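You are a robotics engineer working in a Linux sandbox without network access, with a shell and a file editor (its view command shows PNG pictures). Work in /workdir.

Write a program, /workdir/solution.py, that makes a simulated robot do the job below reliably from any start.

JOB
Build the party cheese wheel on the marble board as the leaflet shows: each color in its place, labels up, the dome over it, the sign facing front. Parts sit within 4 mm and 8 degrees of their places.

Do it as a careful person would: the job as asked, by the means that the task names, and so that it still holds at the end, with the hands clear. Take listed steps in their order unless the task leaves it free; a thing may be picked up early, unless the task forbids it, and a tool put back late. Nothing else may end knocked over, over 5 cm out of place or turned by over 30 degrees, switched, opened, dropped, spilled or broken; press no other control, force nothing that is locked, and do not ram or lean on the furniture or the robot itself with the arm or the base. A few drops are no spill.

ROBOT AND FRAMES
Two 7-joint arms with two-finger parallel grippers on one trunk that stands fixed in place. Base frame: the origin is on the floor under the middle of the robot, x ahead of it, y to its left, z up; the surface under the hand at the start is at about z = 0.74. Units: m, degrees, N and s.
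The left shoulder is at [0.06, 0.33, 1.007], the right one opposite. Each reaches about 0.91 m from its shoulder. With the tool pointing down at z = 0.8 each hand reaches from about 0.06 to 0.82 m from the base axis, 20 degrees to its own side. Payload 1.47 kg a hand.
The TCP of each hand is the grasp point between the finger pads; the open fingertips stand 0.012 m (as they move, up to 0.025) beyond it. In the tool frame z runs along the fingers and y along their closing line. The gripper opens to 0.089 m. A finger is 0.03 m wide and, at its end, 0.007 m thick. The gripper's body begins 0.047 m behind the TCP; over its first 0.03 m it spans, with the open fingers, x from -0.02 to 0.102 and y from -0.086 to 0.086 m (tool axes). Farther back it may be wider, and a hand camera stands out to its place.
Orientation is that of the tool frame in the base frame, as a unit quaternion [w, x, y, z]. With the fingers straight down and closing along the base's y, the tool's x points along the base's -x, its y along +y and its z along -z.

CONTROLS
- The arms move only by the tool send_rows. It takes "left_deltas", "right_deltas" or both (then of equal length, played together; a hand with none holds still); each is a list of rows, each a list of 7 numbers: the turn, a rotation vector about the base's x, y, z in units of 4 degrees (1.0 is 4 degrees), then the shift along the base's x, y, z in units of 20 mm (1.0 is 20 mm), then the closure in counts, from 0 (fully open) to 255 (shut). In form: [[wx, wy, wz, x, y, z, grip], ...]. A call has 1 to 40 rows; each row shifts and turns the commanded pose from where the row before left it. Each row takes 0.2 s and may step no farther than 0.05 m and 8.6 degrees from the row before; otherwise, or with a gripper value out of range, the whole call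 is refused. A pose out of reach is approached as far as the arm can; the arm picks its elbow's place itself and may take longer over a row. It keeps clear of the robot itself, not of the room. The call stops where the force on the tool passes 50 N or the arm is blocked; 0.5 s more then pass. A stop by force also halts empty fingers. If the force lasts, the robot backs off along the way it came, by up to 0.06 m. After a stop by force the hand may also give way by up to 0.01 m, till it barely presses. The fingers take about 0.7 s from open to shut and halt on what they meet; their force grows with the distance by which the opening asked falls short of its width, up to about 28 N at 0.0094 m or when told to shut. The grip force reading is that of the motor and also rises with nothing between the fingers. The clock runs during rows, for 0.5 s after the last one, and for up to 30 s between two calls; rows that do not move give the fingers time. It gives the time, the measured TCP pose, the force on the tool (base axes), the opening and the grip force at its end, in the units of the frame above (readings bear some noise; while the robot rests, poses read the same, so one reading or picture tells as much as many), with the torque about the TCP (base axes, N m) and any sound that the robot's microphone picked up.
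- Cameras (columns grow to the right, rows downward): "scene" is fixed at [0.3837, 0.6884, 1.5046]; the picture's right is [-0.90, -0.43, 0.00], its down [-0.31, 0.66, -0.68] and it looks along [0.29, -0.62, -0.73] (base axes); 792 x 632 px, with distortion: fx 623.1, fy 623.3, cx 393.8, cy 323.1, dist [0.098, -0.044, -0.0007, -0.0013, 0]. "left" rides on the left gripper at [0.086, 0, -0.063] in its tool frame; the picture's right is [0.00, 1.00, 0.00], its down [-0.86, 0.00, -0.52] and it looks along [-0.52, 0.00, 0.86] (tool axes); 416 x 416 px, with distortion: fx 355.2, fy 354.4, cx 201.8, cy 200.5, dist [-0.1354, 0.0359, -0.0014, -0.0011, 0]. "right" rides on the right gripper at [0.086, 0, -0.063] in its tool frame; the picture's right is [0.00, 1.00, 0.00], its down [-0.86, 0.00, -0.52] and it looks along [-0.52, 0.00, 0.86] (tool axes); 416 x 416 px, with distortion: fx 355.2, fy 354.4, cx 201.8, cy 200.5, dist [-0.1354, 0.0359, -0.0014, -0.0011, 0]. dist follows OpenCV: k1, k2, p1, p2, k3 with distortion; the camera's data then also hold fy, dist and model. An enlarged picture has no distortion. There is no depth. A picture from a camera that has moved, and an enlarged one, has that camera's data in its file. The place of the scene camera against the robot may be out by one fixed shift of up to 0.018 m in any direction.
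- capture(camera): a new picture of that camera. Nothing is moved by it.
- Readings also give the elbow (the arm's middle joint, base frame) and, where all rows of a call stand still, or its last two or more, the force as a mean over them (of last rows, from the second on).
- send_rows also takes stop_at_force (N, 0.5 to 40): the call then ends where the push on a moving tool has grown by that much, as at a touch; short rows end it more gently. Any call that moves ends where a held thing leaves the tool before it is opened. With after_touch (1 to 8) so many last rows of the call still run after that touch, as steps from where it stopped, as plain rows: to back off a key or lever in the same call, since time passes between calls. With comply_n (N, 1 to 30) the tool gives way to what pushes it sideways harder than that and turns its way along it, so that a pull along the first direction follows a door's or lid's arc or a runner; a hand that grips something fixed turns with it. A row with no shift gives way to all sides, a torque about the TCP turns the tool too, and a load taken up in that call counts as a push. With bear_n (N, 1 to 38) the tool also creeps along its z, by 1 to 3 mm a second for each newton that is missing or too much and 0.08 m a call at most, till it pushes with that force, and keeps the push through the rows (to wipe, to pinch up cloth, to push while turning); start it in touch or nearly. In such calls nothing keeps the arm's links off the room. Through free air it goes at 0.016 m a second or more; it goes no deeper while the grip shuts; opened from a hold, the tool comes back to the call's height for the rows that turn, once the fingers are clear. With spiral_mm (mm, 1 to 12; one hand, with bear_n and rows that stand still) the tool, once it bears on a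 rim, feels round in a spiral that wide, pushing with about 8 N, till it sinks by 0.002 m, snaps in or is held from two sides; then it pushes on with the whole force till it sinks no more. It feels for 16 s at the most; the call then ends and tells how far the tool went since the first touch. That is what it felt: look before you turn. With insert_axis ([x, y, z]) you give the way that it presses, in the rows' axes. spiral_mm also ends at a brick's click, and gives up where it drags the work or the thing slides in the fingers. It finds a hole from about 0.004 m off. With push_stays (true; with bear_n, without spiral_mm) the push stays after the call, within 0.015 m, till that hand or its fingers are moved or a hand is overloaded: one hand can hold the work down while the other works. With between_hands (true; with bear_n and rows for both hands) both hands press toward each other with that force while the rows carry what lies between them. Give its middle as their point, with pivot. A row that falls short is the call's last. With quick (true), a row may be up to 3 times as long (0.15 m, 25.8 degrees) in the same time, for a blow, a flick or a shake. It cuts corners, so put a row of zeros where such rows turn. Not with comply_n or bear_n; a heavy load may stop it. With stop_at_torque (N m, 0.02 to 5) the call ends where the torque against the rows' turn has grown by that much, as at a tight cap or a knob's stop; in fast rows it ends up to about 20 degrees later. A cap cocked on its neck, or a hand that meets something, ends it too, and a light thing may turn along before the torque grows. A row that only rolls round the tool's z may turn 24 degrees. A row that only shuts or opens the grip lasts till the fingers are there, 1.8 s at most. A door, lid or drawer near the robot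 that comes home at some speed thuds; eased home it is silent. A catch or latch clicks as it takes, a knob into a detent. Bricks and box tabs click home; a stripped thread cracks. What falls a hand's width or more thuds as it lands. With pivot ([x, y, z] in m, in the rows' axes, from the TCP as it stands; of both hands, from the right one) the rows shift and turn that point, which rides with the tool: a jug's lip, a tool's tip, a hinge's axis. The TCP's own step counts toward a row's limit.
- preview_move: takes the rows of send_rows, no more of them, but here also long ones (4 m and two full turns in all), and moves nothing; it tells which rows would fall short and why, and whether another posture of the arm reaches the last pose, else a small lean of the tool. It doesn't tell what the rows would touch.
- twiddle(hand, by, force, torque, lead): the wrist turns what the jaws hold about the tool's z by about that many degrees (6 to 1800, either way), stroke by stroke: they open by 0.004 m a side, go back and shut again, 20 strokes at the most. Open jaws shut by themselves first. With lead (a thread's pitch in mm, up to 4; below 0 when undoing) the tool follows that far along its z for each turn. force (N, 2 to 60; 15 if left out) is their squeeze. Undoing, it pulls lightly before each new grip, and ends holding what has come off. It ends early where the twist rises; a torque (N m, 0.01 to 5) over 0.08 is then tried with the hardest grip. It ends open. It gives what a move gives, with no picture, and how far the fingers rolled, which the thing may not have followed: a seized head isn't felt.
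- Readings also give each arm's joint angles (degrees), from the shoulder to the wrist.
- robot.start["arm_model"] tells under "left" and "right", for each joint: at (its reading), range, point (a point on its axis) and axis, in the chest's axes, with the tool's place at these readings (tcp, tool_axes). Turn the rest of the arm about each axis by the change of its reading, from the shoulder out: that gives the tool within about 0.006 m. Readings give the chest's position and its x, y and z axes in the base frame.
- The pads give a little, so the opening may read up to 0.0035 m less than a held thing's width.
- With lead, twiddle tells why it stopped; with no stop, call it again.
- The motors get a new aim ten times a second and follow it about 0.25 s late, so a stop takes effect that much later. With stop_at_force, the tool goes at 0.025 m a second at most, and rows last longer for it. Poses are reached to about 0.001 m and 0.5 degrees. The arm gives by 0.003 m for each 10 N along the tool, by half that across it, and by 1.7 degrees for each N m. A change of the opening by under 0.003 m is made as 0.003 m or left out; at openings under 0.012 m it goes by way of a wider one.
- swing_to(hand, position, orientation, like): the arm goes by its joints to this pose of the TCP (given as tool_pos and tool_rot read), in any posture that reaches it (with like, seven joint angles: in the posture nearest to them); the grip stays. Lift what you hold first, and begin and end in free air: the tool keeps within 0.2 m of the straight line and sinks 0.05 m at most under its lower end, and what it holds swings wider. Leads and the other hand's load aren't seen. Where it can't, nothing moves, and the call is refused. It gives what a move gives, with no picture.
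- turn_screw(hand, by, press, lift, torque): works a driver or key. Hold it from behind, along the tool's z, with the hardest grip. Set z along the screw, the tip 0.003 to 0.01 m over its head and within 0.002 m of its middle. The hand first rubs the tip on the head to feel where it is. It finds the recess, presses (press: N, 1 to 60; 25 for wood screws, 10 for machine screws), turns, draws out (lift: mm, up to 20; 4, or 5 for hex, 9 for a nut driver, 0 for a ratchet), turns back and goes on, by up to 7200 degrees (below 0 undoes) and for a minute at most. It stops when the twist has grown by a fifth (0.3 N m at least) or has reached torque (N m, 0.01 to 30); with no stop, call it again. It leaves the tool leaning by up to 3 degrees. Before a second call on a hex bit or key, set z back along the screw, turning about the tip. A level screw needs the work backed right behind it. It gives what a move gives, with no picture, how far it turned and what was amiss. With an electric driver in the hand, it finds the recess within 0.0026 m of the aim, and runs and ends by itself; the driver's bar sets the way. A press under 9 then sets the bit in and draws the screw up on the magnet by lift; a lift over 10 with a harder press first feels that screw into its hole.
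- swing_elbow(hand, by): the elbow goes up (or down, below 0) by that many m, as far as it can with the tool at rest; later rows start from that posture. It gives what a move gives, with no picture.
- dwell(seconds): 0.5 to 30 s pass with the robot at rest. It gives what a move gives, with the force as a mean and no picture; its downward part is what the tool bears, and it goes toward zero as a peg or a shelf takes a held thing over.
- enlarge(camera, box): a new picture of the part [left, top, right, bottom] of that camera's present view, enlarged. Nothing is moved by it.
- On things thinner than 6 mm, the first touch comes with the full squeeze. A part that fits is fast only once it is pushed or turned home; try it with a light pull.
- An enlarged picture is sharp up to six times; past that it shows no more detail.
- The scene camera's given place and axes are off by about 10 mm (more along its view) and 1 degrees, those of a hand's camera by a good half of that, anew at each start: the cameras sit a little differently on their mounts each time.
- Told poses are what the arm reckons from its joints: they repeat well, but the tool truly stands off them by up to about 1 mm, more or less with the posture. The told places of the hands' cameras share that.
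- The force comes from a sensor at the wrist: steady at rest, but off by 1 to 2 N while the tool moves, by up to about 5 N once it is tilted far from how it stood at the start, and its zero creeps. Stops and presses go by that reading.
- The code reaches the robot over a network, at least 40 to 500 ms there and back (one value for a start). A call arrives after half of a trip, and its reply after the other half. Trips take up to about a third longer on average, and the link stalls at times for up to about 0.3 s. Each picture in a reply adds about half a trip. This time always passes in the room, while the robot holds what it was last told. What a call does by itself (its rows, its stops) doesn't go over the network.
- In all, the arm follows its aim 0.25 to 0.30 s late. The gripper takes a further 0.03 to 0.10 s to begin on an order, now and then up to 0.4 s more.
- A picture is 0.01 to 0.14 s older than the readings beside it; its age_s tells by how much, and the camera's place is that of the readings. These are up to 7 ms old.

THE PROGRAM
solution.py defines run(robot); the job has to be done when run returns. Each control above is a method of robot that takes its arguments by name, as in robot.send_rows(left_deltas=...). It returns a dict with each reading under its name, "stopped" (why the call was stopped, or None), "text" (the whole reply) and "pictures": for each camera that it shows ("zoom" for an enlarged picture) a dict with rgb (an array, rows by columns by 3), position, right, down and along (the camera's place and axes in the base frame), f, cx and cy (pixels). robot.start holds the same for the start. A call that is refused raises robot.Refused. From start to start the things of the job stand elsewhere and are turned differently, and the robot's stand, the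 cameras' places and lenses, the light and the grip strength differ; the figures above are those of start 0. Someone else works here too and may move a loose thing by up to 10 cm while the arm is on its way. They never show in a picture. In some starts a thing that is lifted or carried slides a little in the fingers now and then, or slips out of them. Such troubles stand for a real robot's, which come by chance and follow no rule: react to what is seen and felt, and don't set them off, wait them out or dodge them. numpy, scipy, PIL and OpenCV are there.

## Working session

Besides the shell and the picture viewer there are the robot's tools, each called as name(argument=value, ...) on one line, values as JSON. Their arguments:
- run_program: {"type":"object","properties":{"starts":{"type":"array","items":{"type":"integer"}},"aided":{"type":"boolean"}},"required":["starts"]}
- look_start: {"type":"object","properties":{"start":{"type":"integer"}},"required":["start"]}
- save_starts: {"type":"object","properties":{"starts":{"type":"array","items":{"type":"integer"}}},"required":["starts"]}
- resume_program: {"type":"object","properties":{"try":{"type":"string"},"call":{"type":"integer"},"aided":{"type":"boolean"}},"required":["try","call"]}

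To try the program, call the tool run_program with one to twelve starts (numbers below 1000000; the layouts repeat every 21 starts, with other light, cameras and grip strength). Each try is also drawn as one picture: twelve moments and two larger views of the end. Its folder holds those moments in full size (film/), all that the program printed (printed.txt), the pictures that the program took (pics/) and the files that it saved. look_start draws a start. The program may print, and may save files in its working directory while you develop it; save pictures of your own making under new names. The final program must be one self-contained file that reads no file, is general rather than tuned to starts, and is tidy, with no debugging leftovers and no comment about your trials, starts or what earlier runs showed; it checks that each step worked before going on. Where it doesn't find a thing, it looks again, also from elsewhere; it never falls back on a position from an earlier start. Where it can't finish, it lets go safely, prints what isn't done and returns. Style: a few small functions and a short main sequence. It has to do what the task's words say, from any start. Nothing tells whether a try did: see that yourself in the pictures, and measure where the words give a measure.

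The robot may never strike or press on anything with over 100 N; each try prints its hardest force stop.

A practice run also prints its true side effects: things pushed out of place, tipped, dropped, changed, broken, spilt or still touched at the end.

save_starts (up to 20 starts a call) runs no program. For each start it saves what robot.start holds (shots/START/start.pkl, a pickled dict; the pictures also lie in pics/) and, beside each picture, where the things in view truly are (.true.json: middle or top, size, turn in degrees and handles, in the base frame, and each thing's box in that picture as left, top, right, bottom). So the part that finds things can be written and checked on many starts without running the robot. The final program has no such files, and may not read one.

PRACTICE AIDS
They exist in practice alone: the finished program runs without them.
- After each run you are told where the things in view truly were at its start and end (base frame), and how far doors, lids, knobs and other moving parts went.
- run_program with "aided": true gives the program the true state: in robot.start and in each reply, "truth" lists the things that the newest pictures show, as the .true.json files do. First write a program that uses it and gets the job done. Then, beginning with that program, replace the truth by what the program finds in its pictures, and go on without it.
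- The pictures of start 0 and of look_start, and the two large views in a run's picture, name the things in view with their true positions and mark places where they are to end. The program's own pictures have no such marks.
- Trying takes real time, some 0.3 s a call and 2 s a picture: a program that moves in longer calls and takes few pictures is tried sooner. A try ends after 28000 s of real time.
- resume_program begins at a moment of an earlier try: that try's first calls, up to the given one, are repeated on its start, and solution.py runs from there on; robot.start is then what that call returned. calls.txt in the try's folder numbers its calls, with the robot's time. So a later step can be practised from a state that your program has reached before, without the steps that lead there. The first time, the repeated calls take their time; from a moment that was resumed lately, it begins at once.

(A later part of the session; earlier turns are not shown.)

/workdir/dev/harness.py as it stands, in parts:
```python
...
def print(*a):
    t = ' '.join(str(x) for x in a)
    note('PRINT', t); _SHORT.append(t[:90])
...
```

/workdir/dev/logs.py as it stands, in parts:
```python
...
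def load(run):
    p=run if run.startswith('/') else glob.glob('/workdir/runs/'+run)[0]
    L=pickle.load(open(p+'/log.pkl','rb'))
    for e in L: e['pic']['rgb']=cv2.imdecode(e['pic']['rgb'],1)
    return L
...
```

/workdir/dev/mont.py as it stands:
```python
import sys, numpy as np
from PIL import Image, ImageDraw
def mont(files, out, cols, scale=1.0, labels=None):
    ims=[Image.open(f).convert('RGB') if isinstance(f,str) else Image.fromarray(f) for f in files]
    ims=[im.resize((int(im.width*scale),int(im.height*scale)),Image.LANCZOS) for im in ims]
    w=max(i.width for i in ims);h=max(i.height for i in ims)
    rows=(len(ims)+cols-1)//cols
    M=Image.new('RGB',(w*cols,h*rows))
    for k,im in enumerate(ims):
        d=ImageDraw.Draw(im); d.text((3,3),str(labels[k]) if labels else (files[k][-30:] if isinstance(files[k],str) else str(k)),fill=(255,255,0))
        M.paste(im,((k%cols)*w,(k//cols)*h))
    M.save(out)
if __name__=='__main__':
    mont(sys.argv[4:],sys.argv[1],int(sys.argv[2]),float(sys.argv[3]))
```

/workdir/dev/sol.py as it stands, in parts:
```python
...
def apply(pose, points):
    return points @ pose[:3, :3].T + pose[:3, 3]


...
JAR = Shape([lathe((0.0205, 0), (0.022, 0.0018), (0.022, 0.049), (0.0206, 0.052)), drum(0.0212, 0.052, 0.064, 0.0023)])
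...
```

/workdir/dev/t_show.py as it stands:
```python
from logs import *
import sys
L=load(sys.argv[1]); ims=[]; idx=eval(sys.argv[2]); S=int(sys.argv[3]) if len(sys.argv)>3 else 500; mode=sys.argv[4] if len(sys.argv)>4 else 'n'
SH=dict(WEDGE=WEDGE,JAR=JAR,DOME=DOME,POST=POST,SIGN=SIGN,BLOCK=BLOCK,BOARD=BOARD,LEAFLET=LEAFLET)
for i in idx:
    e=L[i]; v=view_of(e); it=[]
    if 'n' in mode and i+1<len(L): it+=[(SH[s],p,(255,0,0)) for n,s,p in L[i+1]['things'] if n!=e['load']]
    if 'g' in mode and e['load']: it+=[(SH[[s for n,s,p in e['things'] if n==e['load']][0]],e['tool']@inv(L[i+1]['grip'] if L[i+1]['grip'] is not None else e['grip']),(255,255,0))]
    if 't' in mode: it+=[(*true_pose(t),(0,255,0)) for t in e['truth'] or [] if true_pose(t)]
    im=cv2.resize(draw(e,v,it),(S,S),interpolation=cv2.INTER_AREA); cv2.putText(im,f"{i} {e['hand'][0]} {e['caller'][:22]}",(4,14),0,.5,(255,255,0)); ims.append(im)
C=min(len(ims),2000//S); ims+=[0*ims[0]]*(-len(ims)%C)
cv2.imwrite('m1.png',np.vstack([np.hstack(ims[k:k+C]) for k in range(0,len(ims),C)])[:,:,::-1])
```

View /workdir/dev/m1.png

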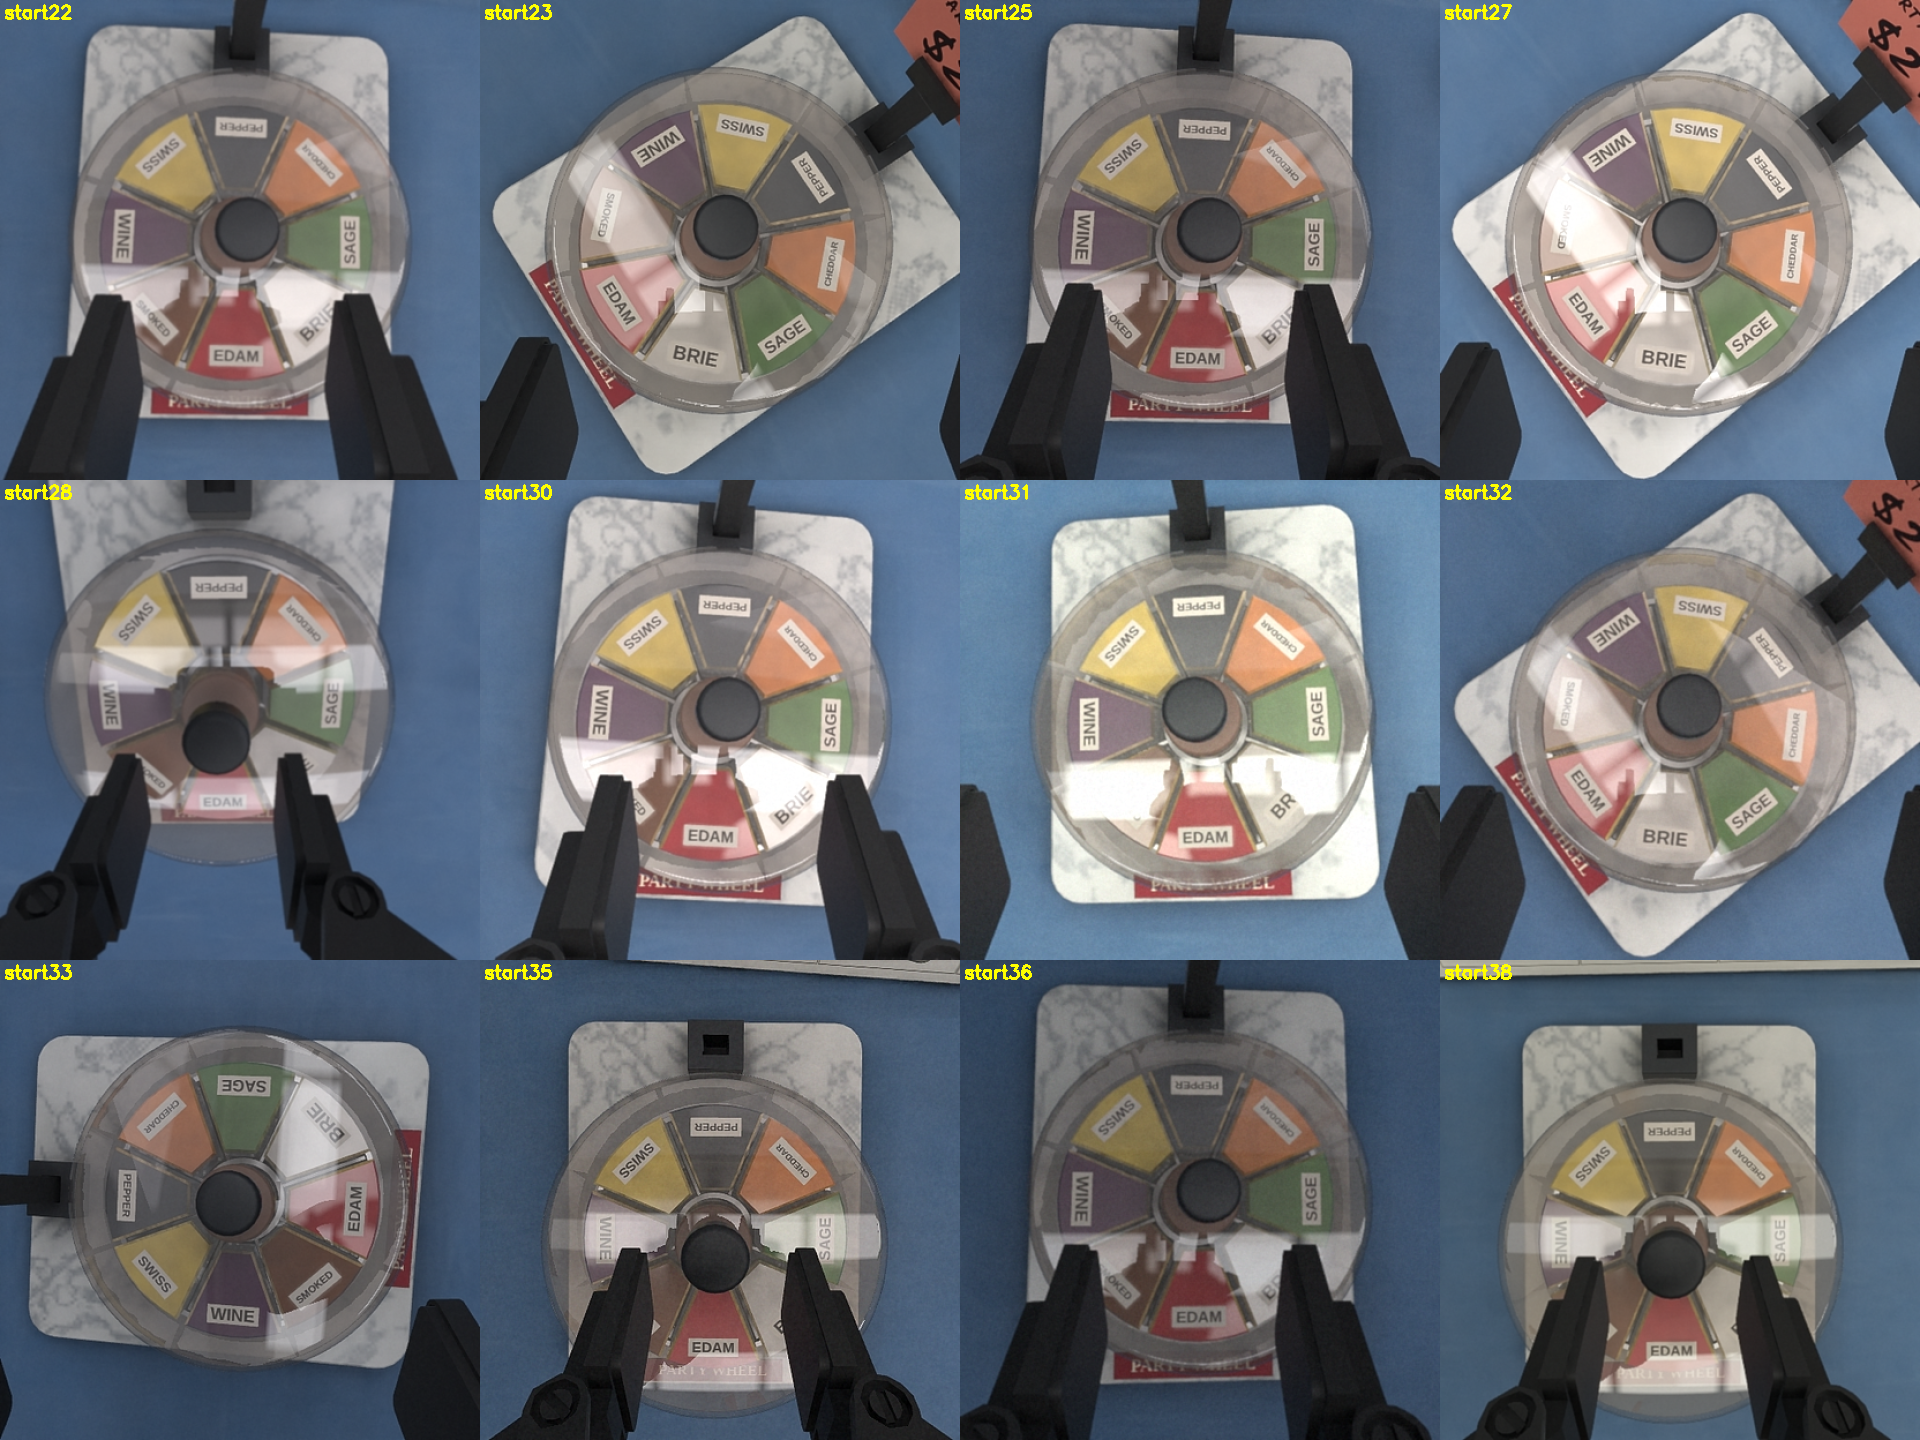

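run_program(starts=[1008,1009,1010,1011,1012,1013,1014,1015,1016,1017,1018,1019])

```text
start 1008: the program ran to its end; ended at 820 s after 541 calls; force stops 0; side effects: none; picture: runs/025_start1008/film.png
truly, at the start (base frame, m): edam cheese piece middle [0.631, -0.155, 0.762], turned 6.0 degrees; brie cheese piece middle [0.638, 0.313, 0.762], turned 101.0 degrees; sage cheese piece middle [0.467, -0.08, 0.762], turned 45.0 degrees; cheddar cheese piece middle [0.552, 0.412, 0.762], turned -73.0 degrees; pepper cheese piece middle [0.491, 0.214, 0.762], turned 127.0 degrees; swiss cheese piece middle [0.515, -0.24, 0.762], turned -141.0 degrees; wine cheese piece middle [0.663, -0.283, 0.762], turned -113.0 degrees; smoked cheese piece middle [0.715, 0.159, 0.762], turned 162.0 degrees; fig jam jar middle [0.597, -0.366, 0.772], turned -75.0 degrees; cheese dome middle [0.8, 0.36, 0.794], turned -89.0 degrees; sign post middle [0.657, -0.347, 0.798], turned -152.0 degrees; wheel price sign middle [0.78, -0.335, 0.779], turned -94.0 degrees; marble board middle [0.668, 0.005, 0.763], turned -90.0 degrees
truly, at the end (base frame, m): brie cheese piece middle [0.612, -0.033, 0.782], turned -45.0 degrees; sage cheese piece middle [0.651, -0.049, 0.782], turned 0.0 degrees; cheddar cheese piece middle [0.688, -0.033, 0.782], turned 45.0 degrees; pepper cheese piece middle [0.704, 0.005, 0.782], turned 90.0 degrees; swiss cheese piece middle [0.689, 0.044, 0.782], turned 135.0 degrees; wine cheese piece middle [0.65, 0.06, 0.782], turned 180.0 degrees; smoked cheese piece middle [0.613, 0.043, 0.782], turned -135.0 degrees; fig jam jar middle [0.65, 0.005, 0.792], turned -91.0 degrees; cheese dome middle [0.651, 0.005, 0.814], turned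 -74.0 degrees; sign post middle [0.772, 0.005, 0.822], turned -90.0 degrees; wheel price sign middle [0.77, 0.006, 0.897], turned -90.0 degrees
The party wheel is built.

start 1009: the program ran to its end; ended at 761 s after 507 calls; force stops 0; side effects: none; picture: runs/025_start1009/film.png
truly, at the start (base frame, m): edam cheese piece middle [0.38, -0.15, 0.762], turned -114.0 degrees; brie cheese piece middle [0.75, 0.17, 0.762], turned -76.0 degrees; sage cheese piece middle [0.579, -0.21, 0.762], turned 9.0 degrees; cheddar cheese piece middle [0.395, 0.143, 0.762], turned -127.0 degrees; pepper cheese piece middle [0.551, 0.217, 0.762], turned 63.0 degrees; swiss cheese piece middle [0.577, -0.309, 0.762], turned 48.0 degrees; wine cheese piece middle [0.483, -0.017, 0.762], turned 146.0 degrees; smoked cheese piece middle [0.64, 0.282, 0.762], turned 124.0 degrees; fig jam jar middle [0.744, -0.399, 0.772], turned -19.0 degrees; cheese dome middle [0.819, 0.358, 0.794], turned 13.0 degrees; sign post middle [0.747, -0.308, 0.798], turned -71.0 degrees; wheel price sign middle [0.837, -0.332, 0.779], turned -114.0 degrees; marble board middle [0.668, 0.005, 0.763], turned -90.0 degrees
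truly, at the end (base frame, m): edam cheese piece middle [0.597, 0.005, 0.782], turned -90.0 degrees; brie cheese piece middle [0.612, -0.033, 0.782], turned -45.0 degrees; sage cheese piece middle [0.65, -0.048, 0.782], turned 0.0 degrees; cheddar cheese piece middle [0.688, -0.033, 0.782], turned 45.0 degrees; pepper cheese piece middle [0.705, 0.006, 0.782], turned 90.0 degrees; swiss cheese piece middle [0.689, 0.044, 0.782], turned 135.0 degrees; wine cheese piece middle [0.65, 0.058, 0.782], turned 180.0 degrees; smoked cheese piece middle [0.613, 0.043, 0.782], turned -135.0 degrees; fig jam jar middle [0.651, 0.006, 0.792], turned -87.0 degrees; cheese dome middle [0.65, 0.005, 0.814], turned 12.0 degrees; sign post middle [0.772, 0.005, 0.822], turned -90.0 degrees; wheel price sign middle [0.773, 0.005, 0.897], turned -90.0 degrees
The party wheel is built.

start 1010: the program ran to its end; ended at 854 s after 599 calls; force stops 0; side effects: none; picture: runs/025_start1010/film.png
truly, at the start (base frame, m): edam cheese piece middle [0.533, -0.288, 0.762], turned 150.0 degrees; brie cheese piece middle [0.495, 0.113, 0.762], turned -30.0 degrees; sage cheese piece middle [0.675, -0.22, 0.762], turned 63.0 degrees; cheddar cheese piece middle [0.401, -0.118, 0.762], turned -163.0 degrees; pepper cheese piece middle [0.374, 0.092, 0.762], turned 100.0 degrees; swiss cheese piece middle [0.413, -0.336, 0.762], turned 16.0 degrees; wine cheese piece middle [0.375, -0.21, 0.762], turned -89.0 degrees; smoked cheese piece middle [0.748, 0.129, 0.762], turned -122.0 degrees; fig jam jar middle [0.783, -0.203, 0.772], turned 110.0 degrees; cheese dome middle [0.745, 0.367, 0.794], turned -89.0 degrees; sign post middle [0.595, -0.364, 0.798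], turned -74.0 degrees; wheel price sign middle [0.694, -0.429, 0.779], turned -76.0 degrees; marble board middle [0.618, -0.045, 0.763], turned -90.0 degrees
truly, at the end (base frame, m): edam cheese piece middle [0.546, -0.044, 0.782], turned -90.0 degrees; brie cheese piece middle [0.563, -0.082, 0.782], turned -45.0 degrees; sage cheese piece middle [0.6, -0.098, 0.782], turned 0.0 degrees; cheddar cheese piece middle [0.639, -0.083, 0.782], turned 45.0 degrees; pepper cheese piece middle [0.655, -0.044, 0.782], turned 90.0 degrees; swiss cheese piece middle [0.639, -0.006, 0.782], turned 135.0 degrees; wine cheese piece middle [0.599, 0.01, 0.782], turned -180.0 degrees; smoked cheese piece middle [0.562, -0.006, 0.782], turned -135.0 degrees; fig jam jar middle [0.601, -0.045, 0.792], turned -90.0 degrees; cheese dome middle [0.601, -0.045, 0.814], turned -88.0 degrees; sign post middle [0.722, -0.045, 0.822], turned -90.0 degrees; wheel price sign middle [0.72, -0.045, 0.897], turned -90.0 degrees; sign block middle [0.687, -0.406, 0.751], turned -77.0 degrees
jar: it does not go in
The party wheel is built.

start 1011: the program ran to its end; ended at 1000 s after 680 calls; force stops 0; side effects: none; picture: runs/025_start1011/film.png
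truly, at the start (base frame, m): edam cheese piece middle [0.539, -0.366, 0.762], turned -154.0 degrees; brie cheese piece middle [0.418, 0.195, 0.762], turned -113.0 degrees; sage cheese piece middle [0.747, -0.166, 0.762], turned -56.0 degrees; cheddar cheese piece middle [0.529, 0.411, 0.762], turned -50.0 degrees; pepper cheese piece middle [0.423, -0.11, 0.762], turned 61.0 degrees; swiss cheese piece middle [0.548, -0.159, 0.762], turned -166.0 degrees; wine cheese piece middle [0.647, -0.304, 0.762], turned -52.0 degrees; smoked cheese piece middle [0.525, 0.304, 0.762], turned 160.0 degrees; fig jam jar middle [0.801, -0.427, 0.772], turned -147.0 degrees; cheese dome middle [0.7, 0.337, 0.794], turned -91.0 degrees; sign post middle [0.646, -0.467, 0.798], turned 35.0 degrees; wheel price sign middle [0.731, -0.334, 0.779], turned -90.0 degrees; marble board middle [0.618, 0.005, 0.763], turned -90.0 degrees; sign block middle [0.73, -0.31, 0.751], turned -90.0 degrees
truly, at the end (base frame, m): edam cheese piece middle [0.547, 0.005, 0.782], turned -90.0 degrees; brie cheese piece middle [0.562, -0.034, 0.782], turned -45.0 degrees; sage cheese piece middle [0.6, -0.049, 0.782], turned 0.0 degrees; cheddar cheese piece middle [0.638, -0.033, 0.782], turned 45.0 degrees; pepper cheese piece middle [0.655, 0.006, 0.782], turned 90.0 degrees; swiss cheese piece middle [0.639, 0.044, 0.782], turned 136.0 degrees; wine cheese piece middle [0.6, 0.06, 0.782], turned 179.0 degrees; smoked cheese piece middle [0.562, 0.043, 0.782], turned -135.0 degrees; fig jam jar middle [0.599, 0.006, 0.792], turned -92.0 degrees; cheese dome middle [0.6, 0.004, 0.814], turned 90.0 degrees; sign post middle [0.722, 0.006, 0.822], turned 90.0 degrees; wheel price sign middle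 [0.72, 0.005, 0.897], turned -90.0 degrees
swiss: it is no longer where it was
jar: it does not go in
The party wheel is built.

start 1012: the program ran to its end; ended at 891 s after 537 calls; force stops 0; side effects: none; picture: runs/025_start1012/film.png
truly, at the start (base frame, m): edam cheese piece middle [0.448, -0.101, 0.762], turned -135.0 degrees; brie cheese piece middle [0.533, 0.31, 0.762], turned 116.0 degrees; sage cheese piece middle [0.602, -0.412, 0.762], turned -175.0 degrees; cheddar cheese piece middle [0.434, 0.048, 0.762], turned -114.0 degrees; pepper cheese piece middle [0.552, 0.182, 0.762], turned -34.0 degrees; swiss cheese piece middle [0.639, -0.249, 0.762], turned 74.0 degrees; wine cheese piece middle [0.456, -0.274, 0.762], turned -143.0 degrees; smoked cheese piece middle [0.732, 0.178, 0.762], turned -165.0 degrees; fig jam jar middle [0.634, -0.149, 0.772], turned 28.0 degrees; cheese dome middle [0.731, 0.384, 0.794], turned -61.0 degrees; sign post middle [0.822, -0.406, 0.798], turned 62.0 degrees; wheel price sign middle [0.782, -0.286, 0.779], turned -97.0 degrees; marble board middle [0.668, 0.005, 0.763], turned -90.0 degrees; goat slat middle [0.496, -1.0, 0.761], turned -90.0 degrees; title slat middle [0.542, -1.0, 0.761], turned -90.0 degrees; feta slat middle [0.588, -1.0, 0.761], turned -90.0 degrees
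truly, at the end (base frame, m): edam cheese piece middle [0.596, 0.005, 0.782], turned -90.0 degrees; brie cheese piece middle [0.612, -0.033, 0.782], turned -45.0 degrees; sage cheese piece middle [0.651, -0.049, 0.782], turned 0.0 degrees; cheddar cheese piece middle [0.689, -0.033, 0.782], turned 45.0 degrees; pepper cheese piece middle [0.705, 0.006, 0.782], turned 90.0 degrees; swiss cheese piece middle [0.689, 0.045, 0.782], turned 135.0 degrees; wine cheese piece middle [0.649, 0.06, 0.782], turned 180.0 degrees; smoked cheese piece middle [0.612, 0.044, 0.782], turned -135.0 degrees; fig jam jar middle [0.65, 0.006, 0.792], turned -88.0 degrees; cheese dome middle [0.651, 0.005, 0.814], turned -166.0 degrees; sign post middle [0.772, 0.005, 0.822], turned 90.0 degrees; wheel price sign middle [0.77, 0.005, 0.897], turned -90.0 degrees
The party wheel is built.

start 1013: the program ran to its end; ended at 867 s after 513 calls; force stops 0; side effects: none; picture: runs/025_start1013/film.png
truly, at the start (base frame, m): edam cheese piece middle [0.535, -0.57, 0.762], turned 41.0 degrees; brie cheese piece middle [0.401, 0.012, 0.762], turned 124.0 degrees; sage cheese piece middle [0.645, -0.46, 0.762], turned 169.0 degrees; cheddar cheese piece middle [0.392, -0.108, 0.762], turned -157.0 degrees; pepper cheese piece middle [0.51, 0.047, 0.762], turned -51.0 degrees; swiss cheese piece middle [0.523, -0.471, 0.762], turned 113.0 degrees; wine cheese piece middle [0.605, -0.371, 0.762], turned -119.0 degrees; smoked cheese piece middle [0.607, 0.047, 0.762], turned 82.0 degrees; fig jam jar middle [0.335, -0.205, 0.772], turned 111.0 degrees; cheese dome middle [0.884, 0.159, 0.794], turned 3.0 degrees; sign post middle [0.749, -0.317, 0.798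], turned -131.0 degrees; wheel price sign middle [0.731, -0.484, 0.779], turned -90.0 degrees; sign block middle [0.73, -0.46, 0.751], turned -90.0 degrees; marble board middle [0.618, -0.145, 0.763], turned -90.0 degrees
truly, at the end (base frame, m): edam cheese piece middle [0.547, -0.145, 0.782], turned -90.0 degrees; brie cheese piece middle [0.562, -0.183, 0.782], turned -45.0 degrees; sage cheese piece middle [0.6, -0.198, 0.782], turned 0.0 degrees; cheddar cheese piece middle [0.638, -0.184, 0.782], turned 45.0 degrees; pepper cheese piece middle [0.654, -0.145, 0.782], turned 90.0 degrees; swiss cheese piece middle [0.639, -0.107, 0.782], turned 135.0 degrees; wine cheese piece middle [0.6, -0.091, 0.782], turned 180.0 degrees; smoked cheese piece middle [0.563, -0.107, 0.782], turned -135.0 degrees; fig jam jar middle [0.601, -0.145, 0.792], turned -89.0 degrees; cheese dome middle [0.601, -0.145, 0.814], turned -61.0 degrees; sign post middle [0.722, -0.144, 0.822], turned -90.0 degrees; wheel price sign middle [0.72, -0.144, 0.897], turned -90.0 degrees; sign block middle [0.73, -0.46, 0.751], turned -90.0 degrees
The party wheel is built.

start 1014: the program ran to its end; ended at 675 s after 509 calls; force stops 0; side effects: none; picture: runs/025_start1014/film.png
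truly, at the start (base frame, m): edam cheese piece middle [0.431, -0.213, 0.762], turned 5.0 degrees; brie cheese piece middle [0.597, 0.08, 0.762], turned -45.0 degrees; sage cheese piece middle [0.621, -0.277, 0.762], turned 115.0 degrees; cheddar cheese piece middle [0.612, 0.236, 0.762], turned -76.0 degrees; pepper cheese piece middle [0.438, 0.065, 0.762], turned 162.0 degrees; swiss cheese piece middle [0.496, -0.488, 0.762], turned 112.0 degrees; wine cheese piece middle [0.348, -0.321, 0.762], turned 155.0 degrees; smoked cheese piece middle [0.513, 0.308, 0.762], turned 30.0 degrees; fig jam jar middle [0.764, -0.497, 0.772], turned 40.0 degrees; cheese dome middle [0.778, 0.2, 0.794], turned -22.0 degrees; sign post middle [0.727, -0.249, 0.798], turned -84.0 degrees; wheel price sign middle [0.674, -0.486, 0.779], turned -73.0 degrees; sign block middle [0.666, -0.463, 0.751], turned -73.0 degrees; marble board middle [0.618, -0.095, 0.763], turned -90.0 degrees; party wheel leaflet middle [0.901, -0.167, 0.873], turned -94.0 degrees
truly, at the end (base frame, m): edam cheese piece middle [0.546, -0.096, 0.782], turned -90.0 degrees; brie cheese piece middle [0.562, -0.133, 0.782], turned -45.0 degrees; sage cheese piece middle [0.6, -0.148, 0.782], turned 0.0 degrees; cheddar cheese piece middle [0.638, -0.133, 0.782], turned 45.0 degrees; pepper cheese piece middle [0.655, -0.095, 0.782], turned 90.0 degrees; swiss cheese piece middle [0.639, -0.057, 0.782], turned 135.0 degrees; smoked cheese piece middle [0.562, -0.057, 0.782], turned -135.0 degrees; fig jam jar middle [0.6, -0.095, 0.792], turned -89.0 degrees; cheese dome middle [0.601, -0.095, 0.814], turned -20.0 degrees; sign post middle [0.722, -0.095, 0.822], turned -90.0 degrees; wheel price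 sign middle [0.72, -0.095, 0.897], turned -90.0 degrees; sign block middle [0.666, -0.463, 0.751], turned -73.0 degrees
The party wheel is built.

start 1015: the program ran to its end; ended at 937 s after 541 calls; force stops 0; side effects: none; picture: runs/025_start1015/film.png
truly, at the start (base frame, m): edam cheese piece middle [0.355, -0.058, 0.762], turned -19.0 degrees; brie cheese piece middle [0.591, 0.188, 0.762], turned -15.0 degrees; sage cheese piece middle [0.548, -0.172, 0.762], turned 167.0 degrees; cheddar cheese piece middle [0.422, 0.275, 0.762], turned -175.0 degrees; pepper cheese piece middle [0.427, 0.143, 0.762], turned -142.0 degrees; swiss cheese piece middle [0.379, -0.222, 0.762], turned -157.0 degrees; wine cheese piece middle [0.742, -0.144, 0.762], turned 175.0 degrees; smoked cheese piece middle [0.435, 0.372, 0.762], turned -66.0 degrees; fig jam jar middle [0.68, 0.173, 0.772], turned -127.0 degrees; cheese dome middle [0.753, 0.411, 0.794], turned 123.0 degrees; sign post middle [0.592, -0.236, 0.798], turned -71.0 degrees; wheel price sign middle [0.764, -0.359, 0.779], turned -78.0 degrees; marble board middle [0.618, 0.005, 0.763], turned -90.0 degrees
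truly, at the end (base frame, m): edam cheese piece middle [0.547, 0.005, 0.782], turned -90.0 degrees; brie cheese piece middle [0.562, -0.034, 0.782], turned -45.0 degrees; sage cheese piece middle [0.6, -0.048, 0.782], turned 0.0 degrees; cheddar cheese piece middle [0.638, -0.033, 0.782], turned 45.0 degrees; pepper cheese piece middle [0.655, 0.004, 0.782], turned 90.0 degrees; swiss cheese piece middle [0.639, 0.043, 0.782], turned 135.0 degrees; wine cheese piece middle [0.6, 0.06, 0.782], turned -180.0 degrees; smoked cheese piece middle [0.562, 0.043, 0.782], turned -135.0 degrees; fig jam jar middle [0.6, 0.005, 0.792], turned -91.0 degrees; cheese dome middle [0.601, 0.005, 0.814], turned 125.0 degrees; sign post middle [0.722, 0.005, 0.822], turned -90.0 degrees; wheel price sign middle [0.72, 0.005, 0.897], turned -90.0 degrees
cheddar: it is no longer where it was
The party wheel is built.

start 1016: the program ran to its end; ended at 796 s after 513 calls; force stops 0; side effects: none; picture: runs/025_start1016/film.png
truly, at the start (base frame, m): edam cheese piece middle [0.819, -0.39, 0.762], turned 47.0 degrees; brie cheese piece middle [0.409, 0.048, 0.762], turned 101.0 degrees; sage cheese piece middle [0.41, -0.347, 0.762], turned -71.0 degrees; cheddar cheese piece middle [0.488, 0.313, 0.762], turned 158.0 degrees; pepper cheese piece middle [0.729, 0.169, 0.762], turned 74.0 degrees; swiss cheese piece middle [0.543, -0.2, 0.762], turned -164.0 degrees; wine cheese piece middle [0.442, -0.164, 0.762], turned 69.0 degrees; smoked cheese piece middle [0.539, 0.172, 0.762], turned 7.0 degrees; fig jam jar middle [0.505, -0.275, 0.772], turned -162.0 degrees; cheese dome middle [0.668, 0.417, 0.794], turned 154.0 degrees; sign post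 middle [0.624, -0.348, 0.798], turned 50.0 degrees; wheel price sign middle [0.655, -0.259, 0.779], turned -94.0 degrees; marble board middle [0.618, 0.005, 0.763], turned -90.0 degrees; sign block middle [0.656, -0.235, 0.751], turned -94.0 degrees
truly, at the end (base frame, m): brie cheese piece middle [0.562, -0.033, 0.782], turned -45.0 degrees; sage cheese piece middle [0.6, -0.048, 0.782], turned 0.0 degrees; cheddar cheese piece middle [0.638, -0.033, 0.782], turned 45.0 degrees; pepper cheese piece middle [0.655, 0.005, 0.782], turned 90.0 degrees; swiss cheese piece middle [0.639, 0.044, 0.782], turned 135.0 degrees; wine cheese piece middle [0.6, 0.058, 0.782], turned -180.0 degrees; smoked cheese piece middle [0.563, 0.042, 0.782], turned -135.0 degrees; fig jam jar middle [0.6, 0.005, 0.792], turned -91.0 degrees; cheese dome middle [0.601, 0.005, 0.814], turned 161.0 degrees; sign post middle [0.722, 0.006, 0.822], turned 90.0 degrees; wheel price sign middle [0.723, 0.006, 0.897], turned -90.0 degrees
edam: it is no longer where it was
The party wheel is built.

start 1017: the program ran to its end; ended at 855 s after 512 calls; force stops 0; side effects: none; picture: runs/025_start1017/film.png
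truly, at the start (base frame, m): edam cheese piece middle [0.405, -0.048, 0.762], turned -63.0 degrees; brie cheese piece middle [0.695, 0.206, 0.762], turned -179.0 degrees; sage cheese piece middle [0.555, -0.102, 0.762], turned -95.0 degrees; cheddar cheese piece middle [0.561, 0.259, 0.762], turned 92.0 degrees; pepper cheese piece middle [0.494, 0.428, 0.762], turned 159.0 degrees; swiss cheese piece middle [0.433, -0.305, 0.762], turned 114.0 degrees; wine cheese piece middle [0.61, -0.304, 0.762], turned -116.0 degrees; smoked cheese piece middle [0.618, 0.358, 0.762], turned 22.0 degrees; fig jam jar middle [0.765, -0.169, 0.772], turned -41.0 degrees; cheese dome middle [0.811, 0.375, 0.794], turned -101.0 degrees; sign post middle [0.657, -0.087, 0.798], turned -36.0 degrees; marble board middle [0.618, 0.055, 0.763], turned -90.0 degrees; sign block middle [0.72, -0.297, 0.751], turned -93.0 degrees
truly, at the end (base frame, m): edam cheese piece middle [0.547, 0.055, 0.782], turned -90.0 degrees; brie cheese piece middle [0.562, 0.017, 0.782], turned -45.0 degrees; sage cheese piece middle [0.601, 0.001, 0.782], turned 0.0 degrees; cheddar cheese piece middle [0.638, 0.016, 0.782], turned 45.0 degrees; pepper cheese piece middle [0.655, 0.054, 0.782], turned 90.0 degrees; swiss cheese piece middle [0.639, 0.093, 0.782], turned 135.0 degrees; wine cheese piece middle [0.6, 0.108, 0.782], turned -180.0 degrees; smoked cheese piece middle [0.562, 0.093, 0.782], turned -135.0 degrees; fig jam jar middle [0.601, 0.055, 0.792], turned -91.0 degrees; cheese dome middle [0.6, 0.054, 0.814], turned -147.0 degrees; sign post middle [0.722, 0.055, 0.822], turned -90.0 degrees; wheel price sign middle [0.722, 0.055, 0.897], turned -90.0 degrees
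The party wheel is built.

start 1018: the program ran to its end; ended at 759 s after 526 calls; force stops 0; side effects: none; picture: runs/025_start1018/film.png
truly, at the start (base frame, m): edam cheese piece middle [0.698, -0.202, 0.762], turned -86.0 degrees; brie cheese piece middle [0.737, 0.114, 0.762], turned 96.0 degrees; sage cheese piece middle [0.438, -0.358, 0.762], turned 61.0 degrees; cheddar cheese piece middle [0.536, 0.37, 0.762], turned 6.0 degrees; pepper cheese piece middle [0.421, 0.129, 0.762], turned -101.0 degrees; swiss cheese piece middle [0.546, -0.327, 0.762], turned -158.0 degrees; wine cheese piece middle [0.591, -0.207, 0.762], turned 83.0 degrees; smoked cheese piece middle [0.56, 0.285, 0.762], turned -44.0 degrees; fig jam jar middle [0.431, -0.212, 0.772], turned -18.0 degrees; cheese dome middle [0.802, 0.322, 0.794], turned 43.0 degrees; sign post middle [0.786, -0.398, 0.798], turned 127.0 degrees; wheel price sign middle [0.71, -0.425, 0.779], turned -87.0 degrees; marble board middle [0.618, -0.045, 0.763], turned -90.0 degrees
truly, at the end (base frame, m): edam cheese piece middle [0.546, -0.044, 0.782], turned -90.0 degrees; brie cheese piece middle [0.562, -0.083, 0.782], turned -45.0 degrees; sage cheese piece middle [0.6, -0.099, 0.782], turned 0.0 degrees; cheddar cheese piece middle [0.639, -0.083, 0.782], turned 45.0 degrees; pepper cheese piece middle [0.655, -0.045, 0.782], turned 90.0 degrees; swiss cheese piece middle [0.639, -0.006, 0.782], turned 135.0 degrees; wine cheese piece middle [0.6, 0.01, 0.782], turned -179.0 degrees; smoked cheese piece middle [0.561, -0.007, 0.782], turned -135.0 degrees; fig jam jar middle [0.6, -0.044, 0.792], turned -91.0 degrees; cheese dome middle [0.601, -0.045,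 0.814], turned 58.0 degrees; sign post middle [0.722, -0.044, 0.822], turned 90.0 degrees; wheel price sign middle [0.721, -0.044, 0.897], turned -90.0 degrees; sign block middle [0.708, -0.401, 0.751], turned -87.0 degrees
The party wheel is built.

start 1019: the program ran to its end; ended at 901 s after 561 calls; force stops 0; side effects: none; picture: runs/025_start1019/film.png
truly, at the start (base frame, m): edam cheese piece middle [0.542, -0.501, 0.762], turned -83.0 degrees; brie cheese piece middle [0.648, 0.166, 0.762], turned -6.0 degrees; sage cheese piece middle [0.375, -0.164, 0.762], turned -90.0 degrees; cheddar cheese piece middle [0.488, 0.173, 0.762], turned 11.0 degrees; pepper cheese piece middle [0.386, 0.018, 0.762], turned 101.0 degrees; swiss cheese piece middle [0.541, -0.4, 0.762], turned -167.0 degrees; wine cheese piece middle [0.693, -0.324, 0.762], turned -35.0 degrees; smoked cheese piece middle [0.543, 0.071, 0.762], turned 96.0 degrees; fig jam jar middle [0.545, -0.283, 0.772], turned 153.0 degrees; cheese dome middle [0.758, 0.328, 0.794], turned -112.0 degrees; sign post middle [0.779, 0.073, 0.798], turned -107.0 degrees; wheel price sign middle [0.747, -0.474, 0.779], turned -93.0 degrees; marble board middle [0.618, -0.095, 0.763], turned -90.0 degrees
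truly, at the end (base frame, m): edam cheese piece middle [0.546, -0.094, 0.782], turned -90.0 degrees; brie cheese piece middle [0.563, -0.133, 0.782], turned -45.0 degrees; sage cheese piece middle [0.601, -0.149, 0.782], turned 0.0 degrees; cheddar cheese piece middle [0.638, -0.134, 0.782], turned 45.0 degrees; pepper cheese piece middle [0.654, -0.094, 0.782], turned 90.0 degrees; swiss cheese piece middle [0.638, -0.057, 0.782], turned 135.0 degrees; wine cheese piece middle [0.6, -0.04, 0.782], turned -180.0 degrees; smoked cheese piece middle [0.563, -0.057, 0.782], turned -135.0 degrees; fig jam jar middle [0.601, -0.095, 0.792], turned -91.0 degrees; cheese dome middle [0.601, -0.095, 0.814], turned -171.0 degrees; sign post middle [0.722, -0.094, 0.822], turned -90.0 degrees; wheel price sign middle [0.723, -0.094, 0.897], turned -90.0 degrees
brie: the hand was stopped as it rose
The party wheel is built.
```

```bash
cd /workdir/runs; grep -l "does not go in" */notes.txt; for d in 016* 017* 022* 023* 024*; do echo -n "$d: "; grep "lowered jar" $d/notes.txt | awk '{printf "%s ", $5}'; echo; done; sed -n '/inspect jar/,/plan dome/p' 017_start16/notes.txt | grep -v "locate [^j]" | cut -c1-170 | head -50
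```

```text
011_start0/notes.txt
015_start1/notes.txt
017_start16/notes.txt
017_start20/notes.txt
018_start0/notes.txt
016_start1: 1.145 
016_start8: 1.283 
017_start10: 0.6657 
017_start11: 1.089 
017_start12: 0.738 
017_start13: 0.802 
017_start14: 0.3102 
017_start15: 0.8212 
017_start16: 9.632 9.584 9.693 9.86 9.821 9.484 0.9996 
017_start17: 1.181 
017_start18: 0.2476 
017_start19: 1.21 
017_start20: 8.512 37.31 36.36 36.76 36.53 36.31 9.737 10.09 9.564 10.05 9.302 9.433 0.7437 
017_start9: 0.8353 
022_start0: 0.5791 
022_start10: 0.8812 
022_start13: 2.255 
022_start18: -0.3808 0.4172 
022_start3: 0.5846 
022_start7: 0.7631 0.8811 
023_start0: 0.9354 
023_start13: 1.093 
023_start16: 3.557 
023_start3: 0.1477 
023_start5: 
023_start8: 1.124 
024_start22: 0.8742 
024_start23: 0.473 
024_start25: 0.2652 0.6729 
024_start27: 0.2846 1.479 
024_start28: 0.7962 
024_start30: 0.6886 
024_start31: 10.56 10.16 10.17 11.21 0.877 
024_start32: 0.9538 
024_start33: 0.9903 
024_start35: 1.605 0.9952 
024_start36: 1.37 
024_start38: 0.8651 
[c389 p84] inspect jar 3 0.8835 0.8884 <887.4 -385.0 740.6 yaw -1.0 tilt 0.1> <887.2 -385.0 740.7 yaw -3.7 tilt 0.1>
[c389 p84] jar label 3 <887.4 -385.0 740.6 yaw -116.0 tilt 0.0>
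[c389 p84] plan jar right 1 7.109 56 0.044 <878.6 -385.6 814.3 yaw -176.0 lean 30/0> <649.6 -45.5 760.0 yaw 179.8 tilt 0.0>
[c394 p85] locate jar 0.8889 <886.9 -384.8 740.7 yaw -116.0 tilt 0.1>
[c397 p86] locate jar 0.855 <886.9 -385.3 740.7 yaw -116.0 tilt 0.1>
[c399 p86] gripped jar 0.0432 0.044
[c401 p87] in hand jar 0.8755 0.972 0.9023 [-0.1818, 0.0575, -0.1354] [0.085, -0.5604, 0.2137]
[c408 p88] in hand jar 0.6056 0.8803 0.8438 [-6.9997, -0.5413, -2.8653] [0.2961, -7.0953, 0.6412]
[c408 p88] base board 0.9375 <650.2 -44.9 739.9 yaw -0.1 tilt 0.0>
[c414 p88] lowered jar 9.632 0 [0.2, 0.6, 0.7]
[c415 p88]    truth sage che [0.65, -0.098, 0.782] 0 -> [0.65, -0.1, 0.782] -1 tilt 0
[c419 p89] in hand jar 0.8928 0.8928 0.8928 [0.0, 0.0, 0.0] [0.0, -0.0, 0.0]
[c419 p89] base board 0.9542 <650.3 -44.4 739.9 yaw -0.2 tilt 0.0>
[c427 p89] lowered jar 9.584 0 [-0.2, 0.8, 0.5]
[c432 p90] in hand jar 0.8751 0.8751 0.8751 [-0.0, -0.0, 0.0] [-0.0, 0.0, 0.0]
[c432 p90] base board 0.9554 <650.5 -44.5 739.8 yaw -0.1 tilt 0.0>
[c435 p90]    truth cheddar  [0.689, -0.082, 0.782] 45 -> [0.69, -0.084, 0.782] 45 tilt 0
[c437 p90] lowered jar 9.693 0 [-0.1, 0.5, 0.7]
[c442 p91] in hand jar 0.8709 0.8965 0.8709 [0.0, -0.0, -0.0] [-0.0, -0.0, 0.0]
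[c442 p91] base board 0.9738 <650.1 -44.4 739.8 yaw -0.2 tilt 0.0>
[c447 p91] lowered jar 9.86 0 [0.1, 0.4, 0.6]
[c452 p92] in hand jar 0.8828 0.9033 0.8828 [0.0, -0.0, -0.0] [0.0, 0.0, -0.0]
[c452 p92] base board 0.9604 <650.4 -44.5 739.9 yaw -0.1 tilt 0.0>
[c458 p92] lowered jar 9.821 0 [0.3, 0.8, 0.6]
[c463 p93] in hand jar 0.8906 0.8953 0.8906 [-0.0, 0.0, -0.0] [0.0, 0.0, -0.0]
[c463 p93] base board 0.9751 <650.3 -44.4 740.0 yaw -0.0 tilt 0.0>
[c468 p93] lowered jar 9.484 0 [0.5, 0.7, 0.7]
[c469 p93] PRINT jar: it does not go in
[c483 p95] identified [0.8936, -0.3843, 0.77] 0.04922 0.9869 JAR <892.0 -384.9 740.1 yaw 0.0 tilt 0.0>
[c493 p98] inspect jar 3 0.891 0.8983 <892.0 -385.2 740.9 yaw -2.4 tilt 0.1> <891.9 -385.2 741.2 yaw -1.3 tilt 0.0>
[c493 p98] jar label 3 <892.0 -385.2 740.9 yaw -116.0 tilt 0.0>
[c493 p98] plan jar right 1 7.473 46 0.044 <880.2 -389.3 811.8 yaw -161.0 lean 45/0> <650.3 -44.4 760.0 yaw 180.0 tilt 0.0>
[c498 p99] locate jar 0.9852 <892.0 -385.2 740.8 yaw -116.0 tilt 0.0>
[c501 p100] locate jar 0.9891 <891.9 -385.1 740.8 yaw -116.0 tilt 0.0>
[c505 p100] gripped jar 0.0435 0.044
[c507 p101] in hand jar 0.8649 0.9741 0.8649 [-0.0, 0.0, -0.0] [0.0, 0.0, 0.0]
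[c514 p102] in hand jar 0.7596 0.8733 0.7596 [0.0, -0.0, 0.0] [0.0, -0.0, -0.0]
[c514 p102] base board 0.9717 <650.3 -44.5 739.8 yaw -0.1 tilt 0.0>
[c518 p102] lowered jar 0.9996 0 [0.3, 0.2, 0.9]
[c521 p103] locate jar 0.9399 <650.7 -45.5 760.2 yaw 179.9 tilt 0.0>
[c534 p112] locate jar 0.9041 <650.4 -46.2 760.3 yaw 179.9 tilt 0.1>
[c534 p112] plan dome left 1 4.706 2 0.03 <837.6 352.5 852.5 yaw -180.0 lean 30/0> <650.3 -44.5 760.0 yaw -0.1 tilt 0.0>
```

```bash
cd /workdir/dev && cat > t_jar.py <<'E'
from logs import *
import sol,sys
for r in sorted(sum([glob.glob('/workdir/runs/'+g) for g in sys.argv[1:]],[])):
    L=load(r)
    for i,e in enumerate(L[:-1]):
        if e['load']=='jar' and e['caller'].startswith('measure_load'):
            p=[p for n,s,p in L[i+1]['things'] if n=='jar']; 
            g=L[i+1]['grip']
            t=[t for t in e['truth'] if 'jar' in t['name']]
            if not t: continue
            t=t[0]
            N=[l for l in open(r+'/notes.txt') if f' p{i}] ' in l and ('in hand' in l or 'lowered' in l)]
            est=e['tool']@inv(e['grip']); d=apply(est,JAR.middle)-t['centre']
            print(r[14:],i,e['caller'][13:16],'prior err',(d*1000).round(1),'tilt est',round(np.degrees(np.arccos(min(1,est[2,2]))),1),'true',t['tilt'],'|',' '.join(N[0].split()[5:])[:100] if N else '', '| low '+N[1].split()[4] if len(N)>1 else '')
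E
python3 t_jar.py 017_start16 017_start20 024_start31 | cut -c1-220; python3 t_show.py 017_start16 "[87,88,89,102]" 500 g
```

```text
017_start16 87 pic prior err [-0.3 -0.1  0.2] tilt est 0.2 true 0 | 0.8755 0.972 0.9023 [-0.1818, 0.0575, -0.1354] [0.085, -0.5604, 0.2137] 
017_start16 88 put prior err [-0.4  0.5  0.3] tilt est 0.1 true 0 | 0.6056 0.8803 0.8438 [-6.9997, -0.5413, -2.8653] [0.2961, -7.0953, 0.6412] | low 9.632
017_start16 89 put prior err [-1.4  3.  -1. ] tilt est 0.1 true 8 | 0.8928 0.8928 0.8928 [0.0, 0.0, 0.0] [0.0, -0.0, 0.0] | low 9.584
017_start16 90 put prior err [-2.1  3.1 -1. ] tilt est 0.1 true 8 | 0.8751 0.8751 0.8751 [-0.0, -0.0, 0.0] [-0.0, 0.0, 0.0] | low 9.693
017_start16 91 put prior err [-1.4  3.  -1.8] tilt est 0.2 true 8 | 0.8709 0.8965 0.8709 [0.0, -0.0, -0.0] [-0.0, -0.0, 0.0] | low 9.86
017_start16 92 put prior err [-1.9  3.  -1.7] tilt est 0.2 true 7 | 0.8828 0.9033 0.8828 [0.0, -0.0, -0.0] [0.0, 0.0, -0.0] | low 9.821
017_start16 93 put prior err [-1.5  3.4 -1. ] tilt est 0.3 true 7 | 0.8906 0.8953 0.8906 [-0.0, 0.0, -0.0] [0.0, 0.0, -0.0] | low 9.484
017_start16 101 pic prior err [-0.4 -0.   0.7] tilt est 0.2 true 0 | 0.8649 0.9741 0.8649 [-0.0, 0.0, -0.0] [0.0, 0.0, 0.0] 
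017_start16 102 put prior err [ 0.6 -0.3  0.7] tilt est 0.1 true 0 | 0.7596 0.8733 0.7596 [0.0, -0.0, 0.0] [0.0, -0.0, -0.0] | low 0.9996
017_start20 82 pic prior err [-0.1  0.3 -0.3] tilt est 0.2 true 0 | 0.8699 0.9552 0.8699 [-0.0, -0.0, 0.0] [0.0, -0.0, -0.0] 
017_start20 83 put prior err [-0.1  0.4  0.5] tilt est 0.1 true 1 | 0.7237 0.9277 0.9236 [-10.1494, -0.4217, -4.0439] [0.4643, -9.67, 0.8508] | low 8.512
017_start20 84 put prior err [-4.6 -0.2 -2.5] tilt est 0.2 true 6 | 0.815 0.9272 0.9272 [-4.0269, -0.1496, -5.5648] [0.0131, -7.1165, 0.1215] | low 37.31
017_start20 85 put prior err [-7.2 -0.3 -2.7] tilt est 0.2 true 13 | 0.8861 0.9076 0.8861 [0.0, 0.0, -0.0] [-0.0, -0.0, -0.0] | low 36.36
017_start20 86 put prior err [-7.2  0.5 -1.9] tilt est 0.2 true 13 | 0.879 0.879 0.879 [-0.0, -0.0, -0.0] [-0.0, 0.0, 0.0] | low 36.76
017_start20 87 put prior err [-7.1 -0.1 -2.7] tilt est 0.1 true 13 | 0.8602 0.8803 0.8602 [-0.0, -0.0, -0.0] [-0.0, 0.0, -0.0] | low 36.53
017_start20 88 put prior err [-7.5  0.3 -2.7] tilt est 0.1 true 14 | 0.8637 0.8661 0.8637 [-0.0, -0.0, -0.0] [-0.0, 0.0, -0.0] | low 36.31
017_start20 97 pic prior err [ 0.1  0.5 -0.2] tilt est 0.3 true 0 | 0.5379 0.9598 0.923 [-1.6424, 0.4197, -2.009] [0.056, -1.6275, -0.5811] 
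017_start20 98 put prior err [-2.   0.2  1.1] tilt est 0.4 true 2 | 0.6942 0.8751 0.8751 [-7.05, -0.1767, -3.3834] [0.1426, -7.5306, 0.4244] | low 9.737
017_start20 99 put prior err [-5.   0.9 -1.3] tilt est 0.2 true 9 | 0.9065 0.9253 0.9065 [-0.0, -0.0, -0.0] [0.0, 0.0, 0.0] | low 10.09
017_start20 100 put prior err [-4.   0.6 -0.8] tilt est 0.3 true 8 | 0.9043 0.9174 0.9043 [-0.0, 0.0, -0.0] [0.0, 0.0, 0.0] | low 9.564
017_start20 101 put prior err [-4.4  1.4 -1.2] tilt est 0.1 true 8 | 0.8931 0.9312 0.8931 [0.0, 0.0, 0.0] [-0.0, -0.0, 0.0] | low 10.05
017_start20 102 put prior err [-3.9  0.5 -1. ] tilt est 0.2 true 7 | 0.869 0.9214 0.9214 [1.6749, -0.3225, 1.9163] [0.1059, 2.8876, 0.1581] | low 9.302
017_start20 103 put prior err [-3.1  0.9 -1.1] tilt est 0.2 true 4 | 0.8702 0.9194 0.9021 [0.1374, -0.0438, 0.3928] [0.0708, 0.3396, 0.0873] | low 9.433
017_start20 112 pic prior err [-0.6  0.3 -0.4] tilt est 0.0 true 0 | 0.8749 0.9643 0.8749 [-0.0, 0.0, 0.0] [-0.0, -0.0, 0.0] 
017_start20 113 put prior err [-1.1  0.7  0.6] tilt est 0.3 true 0 | 0.6797 0.8721 0.833 [1.0986, 0.3266, 0.1734] [0.04, 0.744, -0.2141] | low 0.7437
024_start31 123 pic prior err [-0.8  0.6  0.8] tilt est 0.1 true 0 | 0.754 0.8761 0.8761 [-4.4667, -0.7848, 0.1602] [0.8153, -4.4846, -0.1263] 
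024_start31 124 put prior err [-0.2  2.6 -0.6] tilt est 0.2 true 5 | 0.7153 0.7975 0.7153 [0.0, 0.0, -0.0] [-0.0, -0.0, 0.0] | low 10.56
024_start31 125 put prior err [-0.8  2.9 -1. ] tilt est 0.2 true 5 | 0.6834 0.7125 0.6834 [0.0, 0.0, -0.0] [0.0, 0.0, 0.0] | low 10.16
024_start31 126 put prior err [-0.9  2.2 -1.1] tilt est 0.2 true 5 | 0.7105 0.7221 0.7105 [-0.0, 0.0, -0.0] [0.0, 0.0, 0.0] | low 10.17
024_start31 127 put prior err [-0.1  2.1 -0.9] tilt est 0.2 true 4 | 0.6633 0.7402 0.7402 [1.3266, -0.4121, 0.0333] [0.5415, 1.3839, 0.5247] | low 11.21
024_start31 128 put prior err [-0.3  1.9  0.2] tilt est 0.1 true 3 | 0.7569 0.8518 0.8518 [3.8689, 1.575, 0.0347] [-1.7728, 3.3841, 0.6045] | low 0.877
```

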